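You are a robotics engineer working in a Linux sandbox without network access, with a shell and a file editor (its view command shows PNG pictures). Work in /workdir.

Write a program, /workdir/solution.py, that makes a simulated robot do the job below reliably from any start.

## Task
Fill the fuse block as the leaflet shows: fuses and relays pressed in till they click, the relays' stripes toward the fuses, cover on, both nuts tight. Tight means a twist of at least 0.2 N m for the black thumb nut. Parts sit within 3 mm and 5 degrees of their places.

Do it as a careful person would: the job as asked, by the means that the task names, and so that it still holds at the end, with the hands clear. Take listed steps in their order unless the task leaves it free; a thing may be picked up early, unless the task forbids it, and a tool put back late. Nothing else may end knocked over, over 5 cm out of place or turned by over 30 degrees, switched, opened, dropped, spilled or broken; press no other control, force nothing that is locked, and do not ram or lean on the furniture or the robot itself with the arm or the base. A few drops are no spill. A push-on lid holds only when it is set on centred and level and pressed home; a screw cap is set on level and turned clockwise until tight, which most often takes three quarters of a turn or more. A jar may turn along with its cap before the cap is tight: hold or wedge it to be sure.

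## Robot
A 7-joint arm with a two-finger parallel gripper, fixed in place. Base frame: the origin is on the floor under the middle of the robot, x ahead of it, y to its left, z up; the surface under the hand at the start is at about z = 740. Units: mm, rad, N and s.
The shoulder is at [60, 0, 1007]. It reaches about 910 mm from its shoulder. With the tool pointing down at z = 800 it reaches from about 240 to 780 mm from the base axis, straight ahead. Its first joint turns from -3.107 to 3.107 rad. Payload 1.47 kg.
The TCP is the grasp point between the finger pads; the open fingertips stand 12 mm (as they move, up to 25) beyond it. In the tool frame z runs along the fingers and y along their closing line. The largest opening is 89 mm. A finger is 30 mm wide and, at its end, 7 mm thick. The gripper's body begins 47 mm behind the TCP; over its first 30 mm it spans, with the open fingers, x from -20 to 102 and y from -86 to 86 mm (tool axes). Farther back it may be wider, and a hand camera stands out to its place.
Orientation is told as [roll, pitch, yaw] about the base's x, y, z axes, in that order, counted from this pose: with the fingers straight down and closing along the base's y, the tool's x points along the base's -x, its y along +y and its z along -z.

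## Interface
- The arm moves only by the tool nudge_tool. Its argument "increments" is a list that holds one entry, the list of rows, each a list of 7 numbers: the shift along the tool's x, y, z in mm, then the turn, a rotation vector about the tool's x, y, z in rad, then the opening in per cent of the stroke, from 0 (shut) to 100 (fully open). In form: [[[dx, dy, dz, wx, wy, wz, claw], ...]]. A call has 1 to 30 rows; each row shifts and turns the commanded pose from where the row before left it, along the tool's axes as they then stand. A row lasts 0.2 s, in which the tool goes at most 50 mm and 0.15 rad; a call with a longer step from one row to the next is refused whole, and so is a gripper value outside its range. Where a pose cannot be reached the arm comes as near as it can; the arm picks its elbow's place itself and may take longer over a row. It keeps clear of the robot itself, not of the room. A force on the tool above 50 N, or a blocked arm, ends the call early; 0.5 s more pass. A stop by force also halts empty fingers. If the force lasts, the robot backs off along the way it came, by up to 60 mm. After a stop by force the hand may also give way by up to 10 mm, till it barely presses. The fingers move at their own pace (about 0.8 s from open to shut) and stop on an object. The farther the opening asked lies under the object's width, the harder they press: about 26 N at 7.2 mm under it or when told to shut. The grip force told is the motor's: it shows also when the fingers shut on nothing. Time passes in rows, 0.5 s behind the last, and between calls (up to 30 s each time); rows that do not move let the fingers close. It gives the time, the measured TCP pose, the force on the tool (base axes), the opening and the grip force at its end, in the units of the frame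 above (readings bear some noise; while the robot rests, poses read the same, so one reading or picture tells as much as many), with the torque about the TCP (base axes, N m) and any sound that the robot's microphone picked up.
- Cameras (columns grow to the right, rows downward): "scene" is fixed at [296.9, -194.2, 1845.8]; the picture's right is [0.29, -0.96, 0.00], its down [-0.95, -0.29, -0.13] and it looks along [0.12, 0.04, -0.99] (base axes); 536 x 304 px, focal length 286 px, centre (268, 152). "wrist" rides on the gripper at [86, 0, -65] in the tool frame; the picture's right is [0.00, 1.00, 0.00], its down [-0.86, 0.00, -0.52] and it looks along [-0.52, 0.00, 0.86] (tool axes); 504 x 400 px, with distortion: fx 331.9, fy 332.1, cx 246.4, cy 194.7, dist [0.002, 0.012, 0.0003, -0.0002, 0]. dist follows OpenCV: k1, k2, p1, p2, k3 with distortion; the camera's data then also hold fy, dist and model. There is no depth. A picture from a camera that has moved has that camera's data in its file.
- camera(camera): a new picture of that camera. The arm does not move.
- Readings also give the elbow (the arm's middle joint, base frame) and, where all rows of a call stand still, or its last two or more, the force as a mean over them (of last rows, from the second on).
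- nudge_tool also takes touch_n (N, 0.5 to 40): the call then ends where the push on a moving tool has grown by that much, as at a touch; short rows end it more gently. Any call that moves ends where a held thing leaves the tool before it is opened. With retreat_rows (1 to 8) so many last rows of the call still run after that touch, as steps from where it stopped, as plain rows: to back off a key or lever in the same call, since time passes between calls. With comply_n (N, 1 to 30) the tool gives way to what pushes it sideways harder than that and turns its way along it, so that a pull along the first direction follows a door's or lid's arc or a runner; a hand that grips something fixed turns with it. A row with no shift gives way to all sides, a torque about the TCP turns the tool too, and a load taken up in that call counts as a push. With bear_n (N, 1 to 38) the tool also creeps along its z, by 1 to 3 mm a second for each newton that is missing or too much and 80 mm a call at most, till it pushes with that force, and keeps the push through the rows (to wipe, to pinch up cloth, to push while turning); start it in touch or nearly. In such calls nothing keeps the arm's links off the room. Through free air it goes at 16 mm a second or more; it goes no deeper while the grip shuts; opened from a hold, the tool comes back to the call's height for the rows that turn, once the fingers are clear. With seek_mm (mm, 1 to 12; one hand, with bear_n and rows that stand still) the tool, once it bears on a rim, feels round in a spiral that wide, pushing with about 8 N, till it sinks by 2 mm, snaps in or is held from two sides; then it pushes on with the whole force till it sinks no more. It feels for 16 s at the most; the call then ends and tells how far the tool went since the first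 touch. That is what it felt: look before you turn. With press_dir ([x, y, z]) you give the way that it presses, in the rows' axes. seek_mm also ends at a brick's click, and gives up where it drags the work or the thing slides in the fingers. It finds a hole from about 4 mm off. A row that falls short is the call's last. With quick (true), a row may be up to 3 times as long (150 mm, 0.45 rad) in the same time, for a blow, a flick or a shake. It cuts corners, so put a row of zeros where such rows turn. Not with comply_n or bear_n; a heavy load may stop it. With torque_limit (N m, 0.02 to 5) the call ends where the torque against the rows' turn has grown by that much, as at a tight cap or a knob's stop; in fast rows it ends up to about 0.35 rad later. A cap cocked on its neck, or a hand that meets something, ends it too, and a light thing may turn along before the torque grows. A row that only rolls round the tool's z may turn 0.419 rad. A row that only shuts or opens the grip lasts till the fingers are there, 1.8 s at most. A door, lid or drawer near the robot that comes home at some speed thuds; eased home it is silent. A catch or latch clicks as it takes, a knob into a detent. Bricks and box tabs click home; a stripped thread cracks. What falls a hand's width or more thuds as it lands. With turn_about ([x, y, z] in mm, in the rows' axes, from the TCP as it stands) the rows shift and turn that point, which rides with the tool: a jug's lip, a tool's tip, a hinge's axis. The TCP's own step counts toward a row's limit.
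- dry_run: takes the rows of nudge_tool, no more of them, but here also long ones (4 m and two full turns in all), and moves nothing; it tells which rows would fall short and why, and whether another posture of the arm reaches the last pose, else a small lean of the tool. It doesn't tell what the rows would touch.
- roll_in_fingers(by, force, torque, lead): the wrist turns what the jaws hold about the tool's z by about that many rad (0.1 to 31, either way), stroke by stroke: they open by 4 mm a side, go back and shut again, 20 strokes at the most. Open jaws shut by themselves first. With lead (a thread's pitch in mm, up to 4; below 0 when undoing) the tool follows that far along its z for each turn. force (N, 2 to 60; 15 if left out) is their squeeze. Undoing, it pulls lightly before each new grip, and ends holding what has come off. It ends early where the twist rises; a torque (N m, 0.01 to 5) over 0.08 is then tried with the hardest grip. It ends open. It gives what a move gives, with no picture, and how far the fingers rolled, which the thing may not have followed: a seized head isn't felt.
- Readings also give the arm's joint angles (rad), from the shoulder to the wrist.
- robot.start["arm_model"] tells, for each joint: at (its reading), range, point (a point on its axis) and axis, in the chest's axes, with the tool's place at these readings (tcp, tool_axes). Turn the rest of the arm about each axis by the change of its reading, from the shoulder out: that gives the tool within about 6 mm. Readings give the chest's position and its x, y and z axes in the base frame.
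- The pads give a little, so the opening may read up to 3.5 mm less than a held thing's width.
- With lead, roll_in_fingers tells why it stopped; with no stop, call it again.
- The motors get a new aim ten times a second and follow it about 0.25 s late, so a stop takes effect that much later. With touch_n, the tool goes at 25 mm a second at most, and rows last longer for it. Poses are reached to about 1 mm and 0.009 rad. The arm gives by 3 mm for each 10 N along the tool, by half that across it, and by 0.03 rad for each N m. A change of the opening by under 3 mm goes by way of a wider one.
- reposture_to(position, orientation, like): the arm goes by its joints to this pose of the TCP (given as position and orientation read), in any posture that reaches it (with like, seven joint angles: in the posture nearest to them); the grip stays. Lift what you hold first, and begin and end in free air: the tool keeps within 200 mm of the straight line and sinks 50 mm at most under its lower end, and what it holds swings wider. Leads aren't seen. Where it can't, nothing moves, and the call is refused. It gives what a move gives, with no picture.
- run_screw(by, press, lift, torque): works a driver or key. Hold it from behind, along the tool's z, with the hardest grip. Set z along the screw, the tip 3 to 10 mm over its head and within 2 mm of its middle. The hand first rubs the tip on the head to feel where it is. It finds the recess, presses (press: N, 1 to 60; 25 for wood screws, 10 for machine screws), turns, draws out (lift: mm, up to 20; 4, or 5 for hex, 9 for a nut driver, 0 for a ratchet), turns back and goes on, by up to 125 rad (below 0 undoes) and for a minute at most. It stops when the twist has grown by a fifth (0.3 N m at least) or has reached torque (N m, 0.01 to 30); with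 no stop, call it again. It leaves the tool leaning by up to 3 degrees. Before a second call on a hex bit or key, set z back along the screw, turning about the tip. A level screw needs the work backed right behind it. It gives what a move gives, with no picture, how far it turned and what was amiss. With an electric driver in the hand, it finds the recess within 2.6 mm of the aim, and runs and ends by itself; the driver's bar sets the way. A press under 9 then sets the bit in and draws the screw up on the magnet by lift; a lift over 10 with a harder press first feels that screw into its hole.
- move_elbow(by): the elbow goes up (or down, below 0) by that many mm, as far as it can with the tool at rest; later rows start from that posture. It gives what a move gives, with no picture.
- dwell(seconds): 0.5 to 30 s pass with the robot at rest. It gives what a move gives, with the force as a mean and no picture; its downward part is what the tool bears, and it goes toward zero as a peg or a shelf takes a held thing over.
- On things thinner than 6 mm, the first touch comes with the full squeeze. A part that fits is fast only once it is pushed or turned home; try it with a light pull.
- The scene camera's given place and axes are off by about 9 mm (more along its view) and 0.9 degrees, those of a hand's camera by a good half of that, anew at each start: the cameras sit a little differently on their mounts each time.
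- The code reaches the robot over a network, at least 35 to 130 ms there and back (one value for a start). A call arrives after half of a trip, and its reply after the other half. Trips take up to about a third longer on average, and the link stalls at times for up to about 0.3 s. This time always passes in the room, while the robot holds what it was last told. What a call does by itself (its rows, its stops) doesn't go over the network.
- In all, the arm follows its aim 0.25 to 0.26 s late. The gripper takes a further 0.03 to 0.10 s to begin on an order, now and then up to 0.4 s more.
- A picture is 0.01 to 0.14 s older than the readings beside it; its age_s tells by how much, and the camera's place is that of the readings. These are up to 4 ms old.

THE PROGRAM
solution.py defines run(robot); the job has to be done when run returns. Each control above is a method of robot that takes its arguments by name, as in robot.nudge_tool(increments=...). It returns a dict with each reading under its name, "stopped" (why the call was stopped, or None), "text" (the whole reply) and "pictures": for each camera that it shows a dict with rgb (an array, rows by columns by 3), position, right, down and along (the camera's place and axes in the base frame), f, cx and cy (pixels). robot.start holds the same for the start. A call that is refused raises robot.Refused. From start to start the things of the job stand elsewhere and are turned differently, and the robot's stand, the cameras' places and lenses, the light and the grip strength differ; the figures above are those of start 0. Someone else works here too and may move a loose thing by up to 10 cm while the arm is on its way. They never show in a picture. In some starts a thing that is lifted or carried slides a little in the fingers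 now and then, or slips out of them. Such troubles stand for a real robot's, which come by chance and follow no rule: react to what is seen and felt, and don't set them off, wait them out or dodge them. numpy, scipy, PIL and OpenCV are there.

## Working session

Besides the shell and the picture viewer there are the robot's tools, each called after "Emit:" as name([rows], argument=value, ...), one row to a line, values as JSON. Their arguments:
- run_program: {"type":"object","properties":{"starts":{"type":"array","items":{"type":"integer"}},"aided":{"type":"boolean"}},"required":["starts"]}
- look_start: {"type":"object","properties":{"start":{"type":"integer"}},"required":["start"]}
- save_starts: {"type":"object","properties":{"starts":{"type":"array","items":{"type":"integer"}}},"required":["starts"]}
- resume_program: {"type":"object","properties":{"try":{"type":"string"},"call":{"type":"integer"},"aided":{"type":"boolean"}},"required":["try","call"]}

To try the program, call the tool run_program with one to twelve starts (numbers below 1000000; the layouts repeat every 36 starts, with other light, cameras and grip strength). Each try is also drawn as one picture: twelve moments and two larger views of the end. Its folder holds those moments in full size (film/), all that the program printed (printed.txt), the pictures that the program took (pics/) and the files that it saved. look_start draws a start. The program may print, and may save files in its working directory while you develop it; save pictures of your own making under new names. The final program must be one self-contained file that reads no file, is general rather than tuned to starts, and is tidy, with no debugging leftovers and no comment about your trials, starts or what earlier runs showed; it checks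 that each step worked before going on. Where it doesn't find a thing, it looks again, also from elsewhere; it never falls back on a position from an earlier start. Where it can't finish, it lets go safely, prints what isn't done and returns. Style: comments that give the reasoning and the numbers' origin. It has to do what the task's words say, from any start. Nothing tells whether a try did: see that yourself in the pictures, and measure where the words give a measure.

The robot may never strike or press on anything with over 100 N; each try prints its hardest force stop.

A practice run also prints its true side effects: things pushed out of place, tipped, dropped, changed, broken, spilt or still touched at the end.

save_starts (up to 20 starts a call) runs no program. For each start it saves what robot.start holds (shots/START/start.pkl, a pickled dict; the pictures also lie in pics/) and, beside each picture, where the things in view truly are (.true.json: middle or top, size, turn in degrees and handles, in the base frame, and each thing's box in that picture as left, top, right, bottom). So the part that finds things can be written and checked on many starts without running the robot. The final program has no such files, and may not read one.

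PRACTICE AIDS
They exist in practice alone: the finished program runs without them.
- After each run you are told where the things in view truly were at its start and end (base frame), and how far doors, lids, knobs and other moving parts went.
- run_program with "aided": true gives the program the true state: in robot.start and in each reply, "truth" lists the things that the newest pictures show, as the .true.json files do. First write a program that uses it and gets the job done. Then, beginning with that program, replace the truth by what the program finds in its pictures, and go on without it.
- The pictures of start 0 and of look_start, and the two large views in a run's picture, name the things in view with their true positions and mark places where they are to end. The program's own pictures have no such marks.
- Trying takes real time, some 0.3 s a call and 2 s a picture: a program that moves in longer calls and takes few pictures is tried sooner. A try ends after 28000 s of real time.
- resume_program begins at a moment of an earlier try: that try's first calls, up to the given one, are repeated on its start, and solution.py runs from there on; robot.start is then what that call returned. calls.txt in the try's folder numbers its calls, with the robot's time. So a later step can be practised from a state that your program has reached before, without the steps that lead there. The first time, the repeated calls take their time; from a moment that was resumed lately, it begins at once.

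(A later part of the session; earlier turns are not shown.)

View /workdir/tmp/ends039.png

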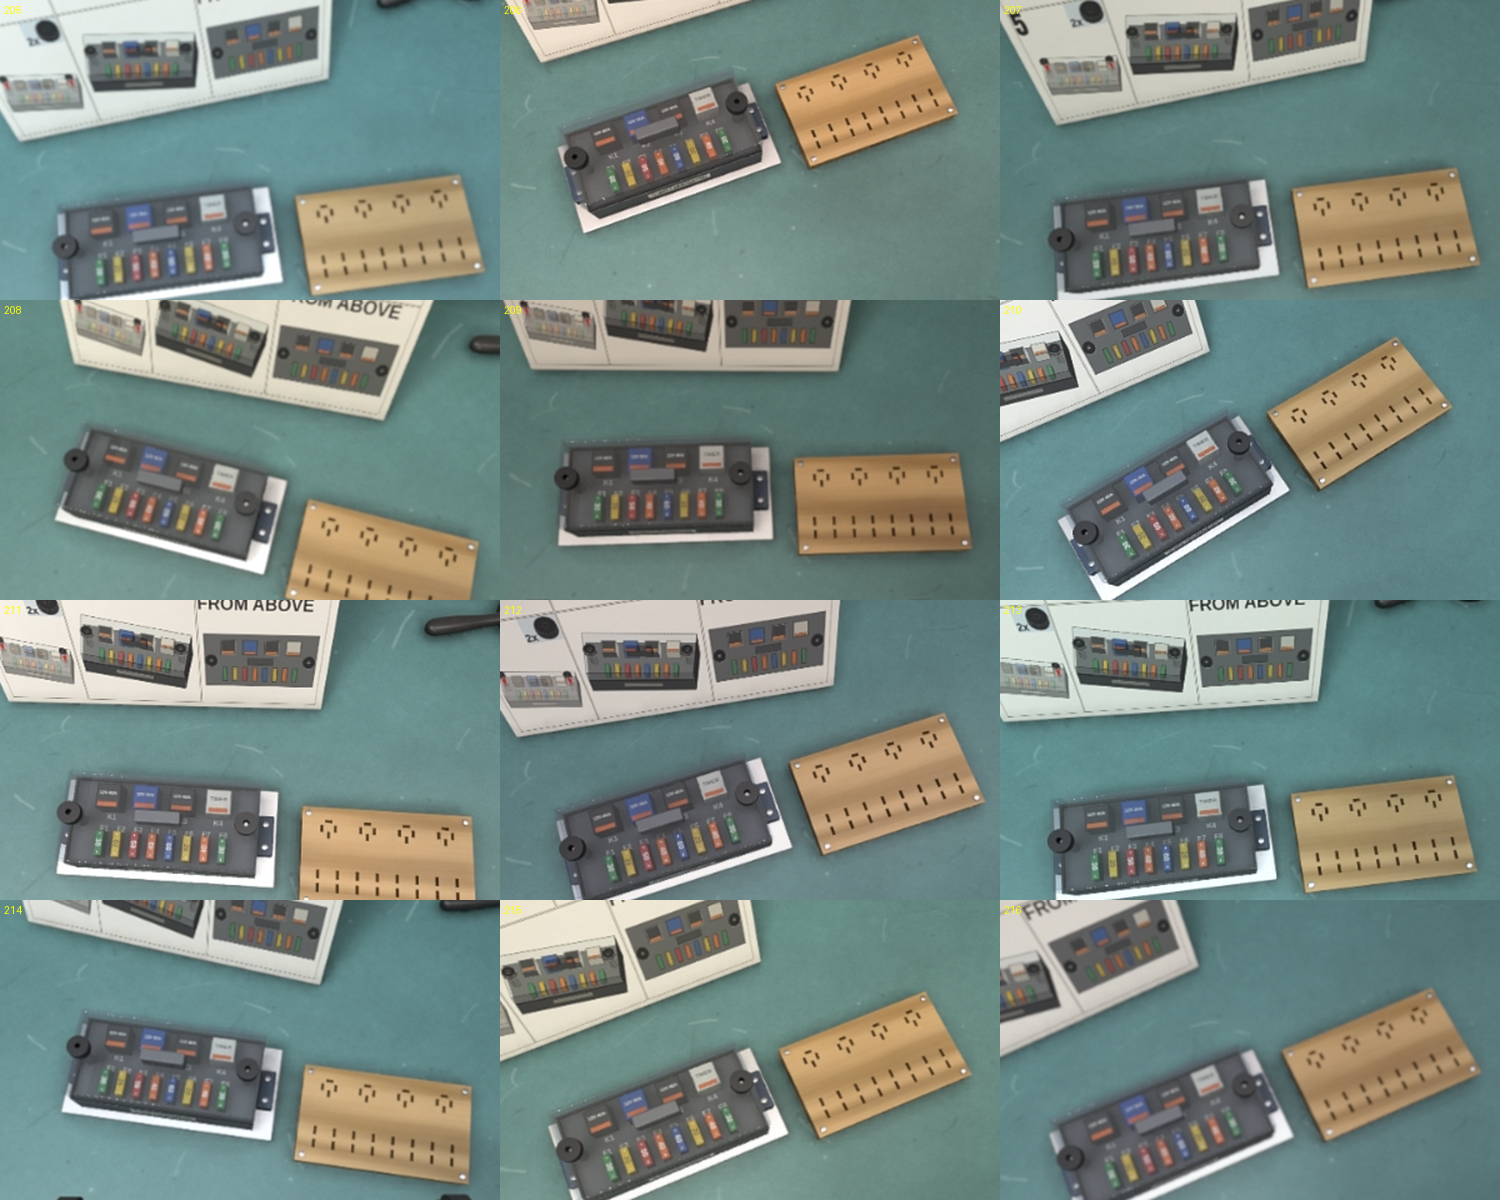

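Emit:
run_program(starts=[217,218,219,220,221,222,223,224,225,226,227,228])

```text
start 217: the program ran to its end; ended at 2310 s after 1393 calls; force stops 0; side effects: none; picture: runs/040_start217/film.png
truly, at the start (base frame, mm): clear cover middle [624.0, 160.0, 763.0], turned -128.0 degrees; black relay middle [647.0, -583.0, 760.0], turned -108.0 degrees; blue relay middle [431.0, -170.0, 760.0], turned -55.0 degrees; black relay middle [479.0, -386.0, 760.0], turned -107.0 degrees; white relay middle [399.0, -432.0, 760.0], turned 176.0 degrees; green blade fuse middle [712.0, -364.0, 744.0], turned 122.0 degrees; yellow blade fuse middle [527.0, -229.0, 744.0], turned 89.0 degrees; red blade fuse middle [576.0, -316.0, 749.0], turned 93.0 degrees; orange blade fuse middle [480.0, -294.0, 744.0], turned 166.0 degrees; blue blade fuse middle [374.0, -493.0, 744.0], turned -173.0 degrees; yellow blade fuse middle [639.0, -318.0, 749.0], turned 90.0 degrees; orange blade fuse middle [513.0, -510.0, 744.0], turned -60.0 degrees; green blade fuse middle [534.0, -639.0, 744.0], turned -130.0 degrees; black thumb nut middle [514.0, -55.0, 747.0], turned 156.0 degrees; black thumb nut middle [709.0, -181.0, 747.0], turned -147.0 degrees
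truly, at the end (base frame, mm): clear cover middle [621.0, -170.0, 805.0], turned 90.0 degrees; black relay middle [647.0, -191.0, 782.0], turned -91.0 degrees; blue relay middle [647.0, -149.0, 782.0], turned -90.0 degrees; black relay middle [647.0, -107.0, 782.0], turned -91.0 degrees; white relay middle [647.0, -233.0, 782.0], turned -90.0 degrees; green blade fuse middle [593.0, -100.0, 778.0], turned -90.0 degrees; yellow blade fuse middle [594.0, -120.0, 778.0], turned -90.0 degrees; red blade fuse middle [594.0, -140.0, 778.0], turned -90.0 degrees; orange blade fuse middle [593.0, -160.0, 778.0], turned -90.0 degrees; blue blade fuse middle [593.0, -180.0, 778.0], turned -90.0 degrees; yellow blade fuse middle [593.0, -200.0, 778.0], turned -90.0 degrees; orange blade fuse middle [594.0, -220.0, 778.0], turned 90.0 degrees; green blade fuse middle [594.0, -240.0, 778.0], turned -90.0 degrees; black thumb nut middle [620.0, -266.0, 817.0], turned 60.0 degrees; black thumb nut middle [620.0, -74.0, 817.0], turned -28.0 degrees
All parts clicked, the cover is on and both nuts are tight.

start 218: the program ran to its end; ended at 2079 s after 1278 calls; force stops 0; side effects: none; picture: runs/040_start218/film.png
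truly, at the start (base frame, mm): clear cover middle [360.0, 661.0, 763.0], turned -50.0 degrees; black relay middle [516.0, 153.0, 760.0], turned 110.0 degrees; blue relay middle [861.0, 352.0, 760.0], turned -1.0 degrees; black relay middle [622.0, 78.0, 760.0], turned 11.0 degrees; white relay middle [627.0, 481.0, 760.0], turned 101.0 degrees; green blade fuse middle [494.0, 258.0, 744.0], turned 109.0 degrees; yellow blade fuse middle [660.0, 360.0, 751.0], turned 135.0 degrees; red blade fuse middle [565.0, 278.0, 749.0], turned -158.0 degrees; orange blade fuse middle [653.0, 223.0, 762.0], turned 134.0 degrees; blue blade fuse middle [445.0, 131.0, 744.0], turned 139.0 degrees; yellow blade fuse middle [771.0, 349.0, 744.0], turned -67.0 degrees; orange blade fuse middle [567.0, 239.0, 744.0], turned -146.0 degrees; green blade fuse middle [613.0, 151.0, 744.0], turned 152.0 degrees; black thumb nut middle [428.0, 335.0, 747.0], turned -17.0 degrees; black thumb nut middle [241.0, 626.0, 747.0], turned -122.0 degrees
truly, at the end (base frame, mm): clear cover middle [524.0, 424.0, 805.0], turned -45.0 degrees; black relay middle [498.0, 488.0, 782.0], turned -45.0 degrees; blue relay middle [528.0, 458.0, 782.0], turned -45.0 degrees; black relay middle [557.0, 429.0, 782.0], turned -45.0 degrees; white relay middle [587.0, 399.0, 782.0], turned -45.0 degrees; green blade fuse middle [455.0, 455.0, 779.0], turned 135.0 degrees; yellow blade fuse middle [469.0, 441.0, 778.0], turned 135.0 degrees; red blade fuse middle [483.0, 427.0, 778.0], turned -45.0 degrees; orange blade fuse middle [540.0, 370.0, 779.0], turned 135.0 degrees; blue blade fuse middle [511.0, 398.0, 778.0], turned 135.0 degrees; yellow blade fuse middle [526.0, 384.0, 779.0], turned 135.0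 degrees; orange blade fuse middle [497.0, 412.0, 778.0], turned -45.0 degrees; green blade fuse middle [554.0, 356.0, 778.0], turned 135.0 degrees; black thumb nut middle [455.0, 492.0, 817.0], turned -39.0 degrees; black thumb nut middle [591.0, 356.0, 817.0], turned -176.0 degrees
the cover: the grey cover is no longer where it was
All parts clicked, the cover is on and both nuts are tight.

start 219: the program ran to its end; ended at 2009 s after 1242 calls; force stops 0; side effects: none; picture: runs/040_start219/film.png
truly, at the start (base frame, mm): clear cover middle [548.0, 383.0, 763.0], turned -57.0 degrees; black relay middle [444.0, -19.0, 760.0], turned 137.0 degrees; blue relay middle [708.0, -333.0, 760.0], turned 55.0 degrees; black relay middle [322.0, -185.0, 760.0], turned 139.0 degrees; white relay middle [427.0, -183.0, 760.0], turned 159.0 degrees; green blade fuse middle [381.0, -251.0, 744.0], turned -73.0 degrees; yellow blade fuse middle [583.0, -119.0, 749.0], turned -90.0 degrees; red blade fuse middle [462.0, -341.0, 744.0], turned 64.0 degrees; orange blade fuse middle [451.0, -248.0, 744.0], turned 19.0 degrees; blue blade fuse middle [645.0, -397.0, 744.0], turned 163.0 degrees; yellow blade fuse middle [496.0, -395.0, 744.0], turned 79.0 degrees; orange blade fuse middle [664.0, -192.0, 744.0], turned -120.0 degrees; green blade fuse middle [341.0, -77.0, 744.0], turned -180.0 degrees; black thumb nut middle [659.0, -36.0, 747.0], turned -37.0 degrees; black thumb nut middle [442.0, 136.0, 747.0], turned 75.0 degrees
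truly, at the end (base frame, mm): clear cover middle [571.0, 30.0, 805.0], turned -90.0 degrees; black relay middle [597.0, 93.0, 782.0], turned -90.0 degrees; blue relay middle [597.0, 51.0, 782.0], turned -90.0 degrees; black relay middle [597.0, 9.0, 782.0], turned -90.0 degrees; white relay middle [597.0, -33.0, 782.0], turned -90.0 degrees; green blade fuse middle [543.0, -40.0, 778.0], turned 90.0 degrees; yellow blade fuse middle [543.0, 80.0, 778.0], turned -90.0 degrees; red blade fuse middle [543.0, 60.0, 778.0], turned -90.0 degrees; orange blade fuse middle [544.0, -20.0, 778.0], turned 90.0 degrees; blue blade fuse middle [544.0, 20.0, 778.0], turned 90.0 degrees; yellow blade fuse middle [543.0, 0.0, 778.0], turned 90.0 degrees; orange blade fuse middle [544.0, 40.0, 778.0], turned 90.0 degrees; green blade fuse middle [543.0, 100.0, 779.0], turned 90.0 degrees; black thumb nut middle [570.0, 126.0, 817.0], turned 137.0 degrees; black thumb nut middle [570.0, -66.0, 817.0], turned 30.0 degrees
All parts clicked, the cover is on and both nuts are tight.

start 220: the program ran to its end; ended at 2135 s after 1349 calls; force stops 0; side effects: none; picture: runs/040_start220/film.png
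truly, at the start (base frame, mm): clear cover middle [644.0, 351.0, 763.0], turned 167.0 degrees; black relay middle [468.0, -396.0, 760.0], turned 38.0 degrees; blue relay middle [602.0, -496.0, 760.0], turned -86.0 degrees; black relay middle [496.0, -95.0, 760.0], turned -19.0 degrees; white relay middle [417.0, -101.0, 760.0], turned 107.0 degrees; green blade fuse middle [711.0, -347.0, 744.0], turned -10.0 degrees; yellow blade fuse middle [740.0, -82.0, 744.0], turned -62.0 degrees; red blade fuse middle [500.0, -446.0, 744.0], turned 0.0 degrees; orange blade fuse middle [595.0, -445.0, 744.0], turned 1.0 degrees; blue blade fuse middle [384.0, -160.0, 744.0], turned -15.0 degrees; yellow blade fuse middle [738.0, -282.0, 744.0], turned -15.0 degrees; orange blade fuse middle [813.0, -410.0, 744.0], turned -25.0 degrees; green blade fuse middle [478.0, 15.0, 744.0], turned 116.0 degrees; black thumb nut middle [522.0, 111.0, 747.0], turned -91.0 degrees; black thumb nut middle [715.0, 123.0, 747.0], turned 76.0 degrees
truly, at the end (base frame, mm): clear cover middle [620.0, -21.0, 805.0], turned 90.0 degrees; black relay middle [647.0, -41.0, 782.0], turned -90.0 degrees; blue relay middle [647.0, 1.0, 782.0], turned -90.0 degrees; black relay middle [647.0, 43.0, 782.0], turned -90.0 degrees; white relay middle [647.0, -83.0, 782.0], turned -90.0 degrees; green blade fuse middle [593.0, -90.0, 778.0], turned 90.0 degrees; yellow blade fuse middle [594.0, 30.0, 778.0], turned 90.0 degrees; red blade fuse middle [593.0, 10.0, 779.0], turned 90.0 degrees; orange blade fuse middle [594.0, -10.0, 778.0], turned 90.0 degrees; blue blade fuse middle [593.0, -30.0, 778.0], turned 90.0 degrees; yellow blade fuse middle [593.0, -50.0, 779.0], turned 90.0 degrees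; orange blade fuse middle [594.0, -70.0, 778.0], turned 90.0 degrees; green blade fuse middle [594.0, 50.0, 778.0], turned 90.0 degrees; black thumb nut middle [620.0, 76.0, 817.0], turned -119.0 degrees; black thumb nut middle [620.0, -116.0, 817.0], turned 5.0 degrees
All parts clicked, the cover is on and both nuts are tight.

start 221: the program ran to its end; ended at 1961 s after 1276 calls; force stops 0; side effects: none; picture: runs/040_start221/film.png
truly, at the start (base frame, mm): clear cover middle [407.0, 176.0, 763.0], turned 3.0 degrees; black relay middle [485.0, -110.0, 760.0], turned -117.0 degrees; blue relay middle [523.0, -382.0, 760.0], turned 1.0 degrees; black relay middle [719.0, -199.0, 760.0], turned -67.0 degrees; white relay middle [769.0, -354.0, 760.0], turned -20.0 degrees; green blade fuse middle [557.0, -192.0, 753.0], turned 0.0 degrees; yellow blade fuse middle [385.0, -176.0, 744.0], turned 87.0 degrees; red blade fuse middle [424.0, -259.0, 744.0], turned -134.0 degrees; orange blade fuse middle [687.0, -210.0, 747.0], turned 128.0 degrees; blue blade fuse middle [600.0, -518.0, 744.0], turned -56.0 degrees; yellow blade fuse middle [717.0, -41.0, 744.0], turned -162.0 degrees; orange blade fuse middle [723.0, -498.0, 744.0], turned -17.0 degrees; green blade fuse middle [743.0, -145.0, 744.0], turned -85.0 degrees; black thumb nut middle [431.0, -131.0, 747.0], turned -5.0 degrees; black thumb nut middle [457.0, 49.0, 747.0], turned -41.0 degrees
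truly, at the end (base frame, mm): clear cover middle [620.0, -70.0, 805.0], turned -90.0 degrees; black relay middle [647.0, -7.0, 781.0], turned -90.0 degrees; blue relay middle [647.0, -49.0, 782.0], turned -90.0 degrees; black relay middle [647.0, -91.0, 782.0], turned -90.0 degrees; white relay middle [647.0, -133.0, 782.0], turned -90.0 degrees; green blade fuse middle [593.0, 0.0, 778.0], turned 90.0 degrees; yellow blade fuse middle [593.0, -100.0, 778.0], turned 90.0 degrees; red blade fuse middle [594.0, -40.0, 778.0], turned 90.0 degrees; orange blade fuse middle [594.0, -60.0, 778.0], turned 90.0 degrees; blue blade fuse middle [593.0, -80.0, 779.0], turned 90.0 degrees; yellow blade fuse middle [594.0, -20.0, 778.0], turned 90.0 degrees; orange blade fuse middle [593.0, -120.0, 779.0], turned 90.0 degrees; green blade fuse middle [594.0, -140.0, 778.0], turned 90.0 degrees; black thumb nut middle [620.0, 26.0, 817.0], turned -3.0 degrees; black thumb nut middle [620.0, -166.0, 817.0], turned -83.0 degrees
All parts clicked, the cover is on and both nuts are tight.

start 222: the program ran to its end; ended at 1956 s after 1239 calls; force stops 0; side effects: none; picture: runs/040_start222/film.png
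truly, at the start (base frame, mm): clear cover middle [648.0, 323.0, 763.0], turned -109.0 degrees; black relay middle [457.0, -93.0, 760.0], turned -177.0 degrees; blue relay middle [459.0, -215.0, 760.0], turned 141.0 degrees; black relay middle [691.0, -64.0, 760.0], turned -29.0 degrees; white relay middle [741.0, -262.0, 760.0], turned -50.0 degrees; green blade fuse middle [692.0, -186.0, 744.0], turned 34.0 degrees; yellow blade fuse middle [507.0, -458.0, 744.0], turned -125.0 degrees; red blade fuse middle [506.0, -393.0, 744.0], turned 121.0 degrees; orange blade fuse middle [430.0, 14.0, 744.0], turned 56.0 degrees; blue blade fuse middle [393.0, -202.0, 744.0], turned 7.0 degrees; yellow blade fuse middle [728.0, -379.0, 744.0], turned -165.0 degrees; orange blade fuse middle [472.0, 65.0, 744.0], turned 97.0 degrees; green blade fuse middle [676.0, 71.0, 744.0], turned 34.0 degrees; black thumb nut middle [420.0, 152.0, 747.0], turned 146.0 degrees; black thumb nut middle [424.0, 306.0, 747.0], turned 153.0 degrees
truly, at the end (base frame, mm): clear cover middle [571.0, 30.0, 805.0], turned -90.0 degrees; black relay middle [597.0, 9.0, 782.0], turned -90.0 degrees; blue relay middle [597.0, 51.0, 782.0], turned -90.0 degrees; black relay middle [597.0, 93.0, 782.0], turned -90.0 degrees; white relay middle [597.0, -33.0, 782.0], turned -90.0 degrees; green blade fuse middle [543.0, -40.0, 778.0], turned 90.0 degrees; yellow blade fuse middle [544.0, 0.0, 778.0], turned 90.0 degrees; red blade fuse middle [543.0, 60.0, 779.0], turned 90.0 degrees; orange blade fuse middle [544.0, -20.0, 778.0], turned 90.0 degrees; blue blade fuse middle [544.0, 20.0, 778.0], turned 90.0 degrees; yellow blade fuse middle [544.0, 80.0, 778.0], turned 90.0 degrees; orange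 blade fuse middle [544.0, 40.0, 778.0], turned -90.0 degrees; green blade fuse middle [544.0, 100.0, 778.0], turned 90.0 degrees; black thumb nut middle [570.0, 126.0, 817.0], turned 102.0 degrees; black thumb nut middle [570.0, -66.0, 817.0], turned 94.0 degrees
fuse F5: the fingers missed the blue fuse
All parts clicked, the cover is on and both nuts are tight.

start 223: the program ran to its end; ended at 2278 s after 1395 calls; force stops 0; side effects: none; picture: runs/040_start223/film.png
truly, at the start (base frame, mm): clear cover middle [676.0, -251.0, 763.0], turned 45.0 degrees; black relay middle [167.0, -602.0, 760.0], turned -48.0 degrees; blue relay middle [510.0, -601.0, 760.0], turned 2.0 degrees; black relay middle [403.0, -305.0, 760.0], turned 27.0 degrees; white relay middle [589.0, -546.0, 760.0], turned 68.0 degrees; green blade fuse middle [420.0, -664.0, 744.0], turned -44.0 degrees; yellow blade fuse middle [213.0, -456.0, 744.0], turned -147.0 degrees; red blade fuse middle [382.0, -710.0, 744.0], turned -71.0 degrees; orange blade fuse middle [481.0, -548.0, 765.0], turned 139.0 degrees; blue blade fuse middle [415.0, -580.0, 748.0], turned 45.0 degrees; yellow blade fuse middle [470.0, -636.0, 744.0], turned 47.0 degrees; orange blade fuse middle [243.0, -558.0, 744.0], turned 108.0 degrees; green blade fuse middle [123.0, -655.0, 744.0], turned 121.0 degrees; black thumb nut middle [399.0, -187.0, 747.0], turned 108.0 degrees; black thumb nut middle [504.0, -262.0, 747.0], turned -50.0 degrees
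truly, at the end (base frame, mm): clear cover middle [495.0, -452.0, 805.0], turned -135.0 degrees; black relay middle [500.0, -487.0, 782.0], turned -135.0 degrees; blue relay middle [529.0, -457.0, 782.0], turned -135.0 degrees; black relay middle [559.0, -427.0, 782.0], turned -135.0 degrees; white relay middle [470.0, -516.0, 782.0], turned -135.0 degrees; green blade fuse middle [526.0, -384.0, 778.0], turned 45.0 degrees; yellow blade fuse middle [455.0, -455.0, 779.0], turned 45.0 degrees; red blade fuse middle [497.0, -412.0, 779.0], turned 45.0 degrees; orange blade fuse middle [483.0, -427.0, 778.0], turned 45.0 degrees; blue blade fuse middle [469.0, -441.0, 778.0], turned 45.0 degrees; yellow blade fuse middle [512.0, -398.0, 778.0], turned 45.0 degrees; orange blade fuse middle [441.0, -469.0, 778.0], turned 45.0 degrees; green blade fuse middle [427.0, -483.0, 778.0], turned 45.0 degrees; black thumb nut middle [427.0, -520.0, 817.0], turned 51.0 degrees; black thumb nut middle [563.0, -385.0, 817.0], turned -139.0 degrees
All parts clicked, the cover is on and both nuts are tight.

start 224: the program ran to its end; ended at 2165 s after 1325 calls; force stops 0; side effects: none; picture: runs/040_start224/film.png
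truly, at the start (base frame, mm): clear cover middle [648.0, 235.0, 763.0], turned 90.0 degrees; black relay middle [434.0, -433.0, 760.0], turned 139.0 degrees; blue relay middle [361.0, -171.0, 760.0], turned -23.0 degrees; black relay middle [446.0, -129.0, 760.0], turned -132.0 degrees; white relay middle [666.0, -412.0, 754.0], turned -109.0 degrees; green blade fuse middle [305.0, -110.0, 744.0], turned -8.0 degrees; yellow blade fuse middle [608.0, -214.0, 749.0], turned 90.0 degrees; red blade fuse middle [602.0, -485.0, 744.0], turned 40.0 degrees; orange blade fuse middle [470.0, -375.0, 744.0], turned -90.0 degrees; blue blade fuse middle [718.0, -382.0, 744.0], turned -63.0 degrees; yellow blade fuse middle [426.0, -227.0, 744.0], turned 111.0 degrees; orange blade fuse middle [680.0, -112.0, 744.0], turned -34.0 degrees; green blade fuse middle [420.0, -494.0, 744.0], turned -153.0 degrees; black thumb nut middle [397.0, -1.0, 747.0], turned -71.0 degrees; black thumb nut middle [525.0, 118.0, 747.0], turned -20.0 degrees
truly, at the end (base frame, mm): clear cover middle [569.0, -71.0, 805.0], turned -90.0 degrees; black relay middle [597.0, -91.0, 782.0], turned -90.0 degrees; blue relay middle [597.0, -49.0, 782.0], turned -90.0 degrees; black relay middle [597.0, -7.0, 782.0], turned -90.0 degrees; white relay middle [597.0, -133.0, 782.0], turned -90.0 degrees; green blade fuse middle [544.0, 0.0, 778.0], turned 90.0 degrees; yellow blade fuse middle [544.0, -20.0, 778.0], turned 90.0 degrees; red blade fuse middle [544.0, -40.0, 778.0], turned 90.0 degrees; orange blade fuse middle [543.0, -120.0, 778.0], turned 90.0 degrees; blue blade fuse middle [543.0, -80.0, 778.0], turned 90.0 degrees; yellow blade fuse middle [544.0, -100.0, 778.0], turned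 90.0 degrees; orange blade fuse middle [544.0, -60.0, 778.0], turned 90.0 degrees; green blade fuse middle [544.0, -140.0, 778.0], turned 90.0 degrees; black thumb nut middle [570.0, 26.0, 817.0], turned -92.0 degrees; black thumb nut middle [570.0, -166.0, 817.0], turned -47.0 degrees
All parts clicked, the cover is on and both nuts are tight.

start 225: the program ran to its end; ended at 2173 s after 1295 calls; force stops 0; side effects: none; picture: runs/040_start225/film.png
truly, at the start (base frame, mm): clear cover middle [587.0, 175.0, 763.0], turned 177.0 degrees; black relay middle [522.0, -95.0, 760.0], turned 144.0 degrees; blue relay middle [512.0, -501.0, 760.0], turned 94.0 degrees; black relay middle [490.0, -310.0, 754.0], turned -138.0 degrees; white relay middle [735.0, -216.0, 754.0], turned 73.0 degrees; green blade fuse middle [386.0, -391.0, 744.0], turned -73.0 degrees; yellow blade fuse middle [510.0, -193.0, 744.0], turned 37.0 degrees; red blade fuse middle [562.0, -528.0, 744.0], turned 174.0 degrees; orange blade fuse middle [404.0, -325.0, 744.0], turned -163.0 degrees; blue blade fuse middle [448.0, -189.0, 744.0], turned 137.0 degrees; yellow blade fuse middle [694.0, -282.0, 744.0], turned -118.0 degrees; orange blade fuse middle [707.0, -354.0, 744.0], turned -153.0 degrees; green blade fuse middle [644.0, -506.0, 744.0], turned -167.0 degrees; black thumb nut middle [463.0, -125.0, 747.0], turned 32.0 degrees; black thumb nut middle [605.0, 292.0, 747.0], turned -99.0 degrees
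truly, at the end (base frame, mm): clear cover middle [620.0, -71.0, 805.0], turned 90.0 degrees; black relay middle [647.0, -7.0, 782.0], turned -90.0 degrees; blue relay middle [647.0, -49.0, 782.0], turned -90.0 degrees; black relay middle [647.0, -91.0, 782.0], turned -90.0 degrees; white relay middle [647.0, -133.0, 782.0], turned -90.0 degrees; green blade fuse middle [593.0, 0.0, 779.0], turned 90.0 degrees; yellow blade fuse middle [594.0, -20.0, 778.0], turned 90.0 degrees; red blade fuse middle [593.0, -40.0, 778.0], turned 90.0 degrees; orange blade fuse middle [593.0, -120.0, 778.0], turned 90.0 degrees; blue blade fuse middle [593.0, -80.0, 778.0], turned 90.0 degrees; yellow blade fuse middle [593.0, -100.0, 779.0], turned 90.0 degrees; orange blade fuse middle [594.0, -60.0, 778.0], turned 90.0 degrees; green blade fuse middle [593.0, -140.0, 778.0], turned 90.0 degrees; black thumb nut middle [620.0, 26.0, 817.0], turned 16.0 degrees; black thumb nut middle [620.0, -166.0, 817.0], turned -157.0 degrees
fuse F5: the fingers missed the blue fuse
All parts clicked, the cover is on and both nuts are tight.

start 226: the program ran to its end; ended at 2249 s after 1374 calls; force stops 0; side effects: none; picture: runs/040_start226/film.png
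truly, at the start (base frame, mm): clear cover middle [591.0, 514.0, 763.0], turned -83.0 degrees; black relay middle [678.0, 24.0, 760.0], turned -41.0 degrees; blue relay middle [387.0, -122.0, 760.0], turned -99.0 degrees; black relay middle [467.0, 23.0, 760.0], turned -155.0 degrees; white relay middle [438.0, 149.0, 760.0], turned -115.0 degrees; green blade fuse middle [701.0, 99.0, 744.0], turned -159.0 degrees; yellow blade fuse middle [761.0, -56.0, 744.0], turned 144.0 degrees; red blade fuse middle [573.0, -175.0, 744.0], turned 129.0 degrees; orange blade fuse middle [649.0, 109.0, 748.0], turned 172.0 degrees; blue blade fuse middle [409.0, -18.0, 744.0], turned 171.0 degrees; yellow blade fuse middle [682.0, 175.0, 744.0], turned -65.0 degrees; orange blade fuse middle [689.0, -190.0, 744.0], turned -15.0 degrees; green blade fuse middle [439.0, -88.0, 744.0], turned -89.0 degrees; black thumb nut middle [414.0, 226.0, 747.0], turned 168.0 degrees; black thumb nut middle [351.0, 413.0, 747.0], turned 110.0 degrees
truly, at the end (base frame, mm): clear cover middle [571.0, 229.0, 805.0], turned 90.0 degrees; black relay middle [597.0, 209.0, 782.0], turned -90.0 degrees; blue relay middle [597.0, 251.0, 782.0], turned -90.0 degrees; black relay middle [597.0, 293.0, 782.0], turned -90.0 degrees; white relay middle [597.0, 167.0, 782.0], turned -90.0 degrees; green blade fuse middle [544.0, 300.0, 778.0], turned 90.0 degrees; yellow blade fuse middle [544.0, 200.0, 778.0], turned 90.0 degrees; red blade fuse middle [544.0, 260.0, 778.0], turned -90.0 degrees; orange blade fuse middle [544.0, 240.0, 778.0], turned 90.0 degrees; blue blade fuse middle [544.0, 220.0, 778.0], turned 90.0 degrees; yellow blade fuse middle [544.0, 280.0, 778.0], turned 90.0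 degrees; orange blade fuse middle [544.0, 180.0, 778.0], turned 90.0 degrees; green blade fuse middle [543.0, 160.0, 779.0], turned -90.0 degrees; black thumb nut middle [570.0, 326.0, 817.0], turned 150.0 degrees; black thumb nut middle [570.0, 134.0, 817.0], turned 15.0 degrees
relay K1: the black relay is no longer where it was
fuse F4: the fingers missed the orange fuse
All parts clicked, the cover is on and both nuts are tight.

start 227: the program ran to its end; ended at 2295 s after 1451 calls; force stops 0; side effects: none; picture: runs/040_start227/film.png
truly, at the start (base frame, mm): clear cover middle [691.0, 345.0, 763.0], turned -159.0 degrees; black relay middle [722.0, -81.0, 760.0], turned 103.0 degrees; blue relay middle [567.0, -165.0, 760.0], turned 110.0 degrees; black relay middle [687.0, -456.0, 754.0], turned 36.0 degrees; white relay middle [712.0, -358.0, 754.0], turned -82.0 degrees; green blade fuse middle [618.0, -485.0, 744.0], turned 178.0 degrees; yellow blade fuse middle [496.0, -152.0, 744.0], turned 149.0 degrees; red blade fuse middle [426.0, -309.0, 744.0], turned 17.0 degrees; orange blade fuse middle [558.0, -453.0, 744.0], turned 16.0 degrees; blue blade fuse middle [712.0, -259.0, 744.0], turned -133.0 degrees; yellow blade fuse middle [743.0, -163.0, 744.0], turned -148.0 degrees; orange blade fuse middle [372.0, -108.0, 744.0], turned 123.0 degrees; green blade fuse middle [480.0, -41.0, 744.0], turned 59.0 degrees; black thumb nut middle [756.0, 28.0, 747.0], turned -103.0 degrees; black thumb nut middle [610.0, 186.0, 747.0], turned -57.0 degrees
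truly, at the end (base frame, mm): clear cover middle [620.0, -21.0, 805.0], turned 90.0 degrees; black relay middle [647.0, 43.0, 782.0], turned -90.0 degrees; blue relay middle [647.0, 1.0, 782.0], turned -90.0 degrees; black relay middle [647.0, -41.0, 782.0], turned -90.0 degrees; white relay middle [647.0, -83.0, 782.0], turned -90.0 degrees; green blade fuse middle [594.0, -90.0, 778.0], turned 90.0 degrees; yellow blade fuse middle [594.0, 30.0, 778.0], turned 90.0 degrees; red blade fuse middle [594.0, 10.0, 778.0], turned 90.0 degrees; orange blade fuse middle [593.0, -70.0, 779.0], turned 90.0 degrees; blue blade fuse middle [593.0, -30.0, 778.0], turned 90.0 degrees; yellow blade fuse middle [594.0, -50.0, 778.0], turned 90.0 degrees; orange blade fuse middle [593.0, -10.0, 779.0], turned 90.0 degrees; green blade fuse middle [593.0, 50.0, 778.0], turned 90.0 degrees; black thumb nut middle [620.0, 76.0, 817.0], turned 7.0 degrees; black thumb nut middle [620.0, -116.0, 817.0], turned -111.0 degrees
the second nut: the fingers missed the black nut
All parts clicked, the cover is on and both nuts are tight.

start 228: the program ran to its end; ended at 1993 s after 1262 calls; force stops 0; side effects: none; picture: runs/040_start228/film.png
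truly, at the start (base frame, mm): clear cover middle [589.0, 192.0, 763.0], turned -93.0 degrees; black relay middle [645.0, -206.0, 760.0], turned -131.0 degrees; blue relay middle [698.0, -289.0, 760.0], turned -160.0 degrees; black relay middle [669.0, -515.0, 760.0], turned -150.0 degrees; white relay middle [633.0, -398.0, 760.0], turned 134.0 degrees; green blade fuse middle [422.0, -50.0, 744.0], turned 110.0 degrees; yellow blade fuse middle [610.0, -525.0, 744.0], turned 19.0 degrees; red blade fuse middle [424.0, -303.0, 744.0], turned 158.0 degrees; orange blade fuse middle [346.0, -241.0, 744.0], turned -177.0 degrees; blue blade fuse middle [578.0, -217.0, 749.0], turned 91.0 degrees; yellow blade fuse middle [696.0, -132.0, 744.0], turned -4.0 degrees; orange blade fuse middle [367.0, -167.0, 744.0], turned 156.0 degrees; green blade fuse middle [452.0, -215.0, 744.0], turned -78.0 degrees; black thumb nut middle [428.0, 66.0, 747.0], turned -149.0 degrees; black thumb nut middle [369.0, 4.0, 747.0], turned 120.0 degrees
truly, at the end (base frame, mm): clear cover middle [570.0, -71.0, 805.0], turned 90.0 degrees; black relay middle [597.0, -7.0, 782.0], turned -90.0 degrees; blue relay middle [597.0, -49.0, 782.0], turned -90.0 degrees; black relay middle [597.0, -91.0, 782.0], turned -90.0 degrees; white relay middle [597.0, -133.0, 782.0], turned -90.0 degrees; green blade fuse middle [543.0, 0.0, 778.0], turned 90.0 degrees; yellow blade fuse middle [543.0, -100.0, 779.0], turned 90.0 degrees; red blade fuse middle [543.0, -40.0, 778.0], turned 90.0 degrees; orange blade fuse middle [544.0, -120.0, 778.0], turned 90.0 degrees; blue blade fuse middle [544.0, -80.0, 778.0], turned 90.0 degrees; yellow blade fuse middle [544.0, -20.0, 778.0], turned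 90.0 degrees; orange blade fuse middle [543.0, -60.0, 778.0], turned 90.0 degrees; green blade fuse middle [543.0, -140.0, 778.0], turned 90.0 degrees; black thumb nut middle [570.0, 26.0, 817.0], turned 169.0 degrees; black thumb nut middle [570.0, -166.0, 817.0], turned 80.0 degrees
All parts clicked, the cover is on and both nuts are tight.
```

```bash
cd /workdir && cmp core.py solution.py && cmp solution.py runs/040_start217/solution.py && echo same
```

```text
same
```

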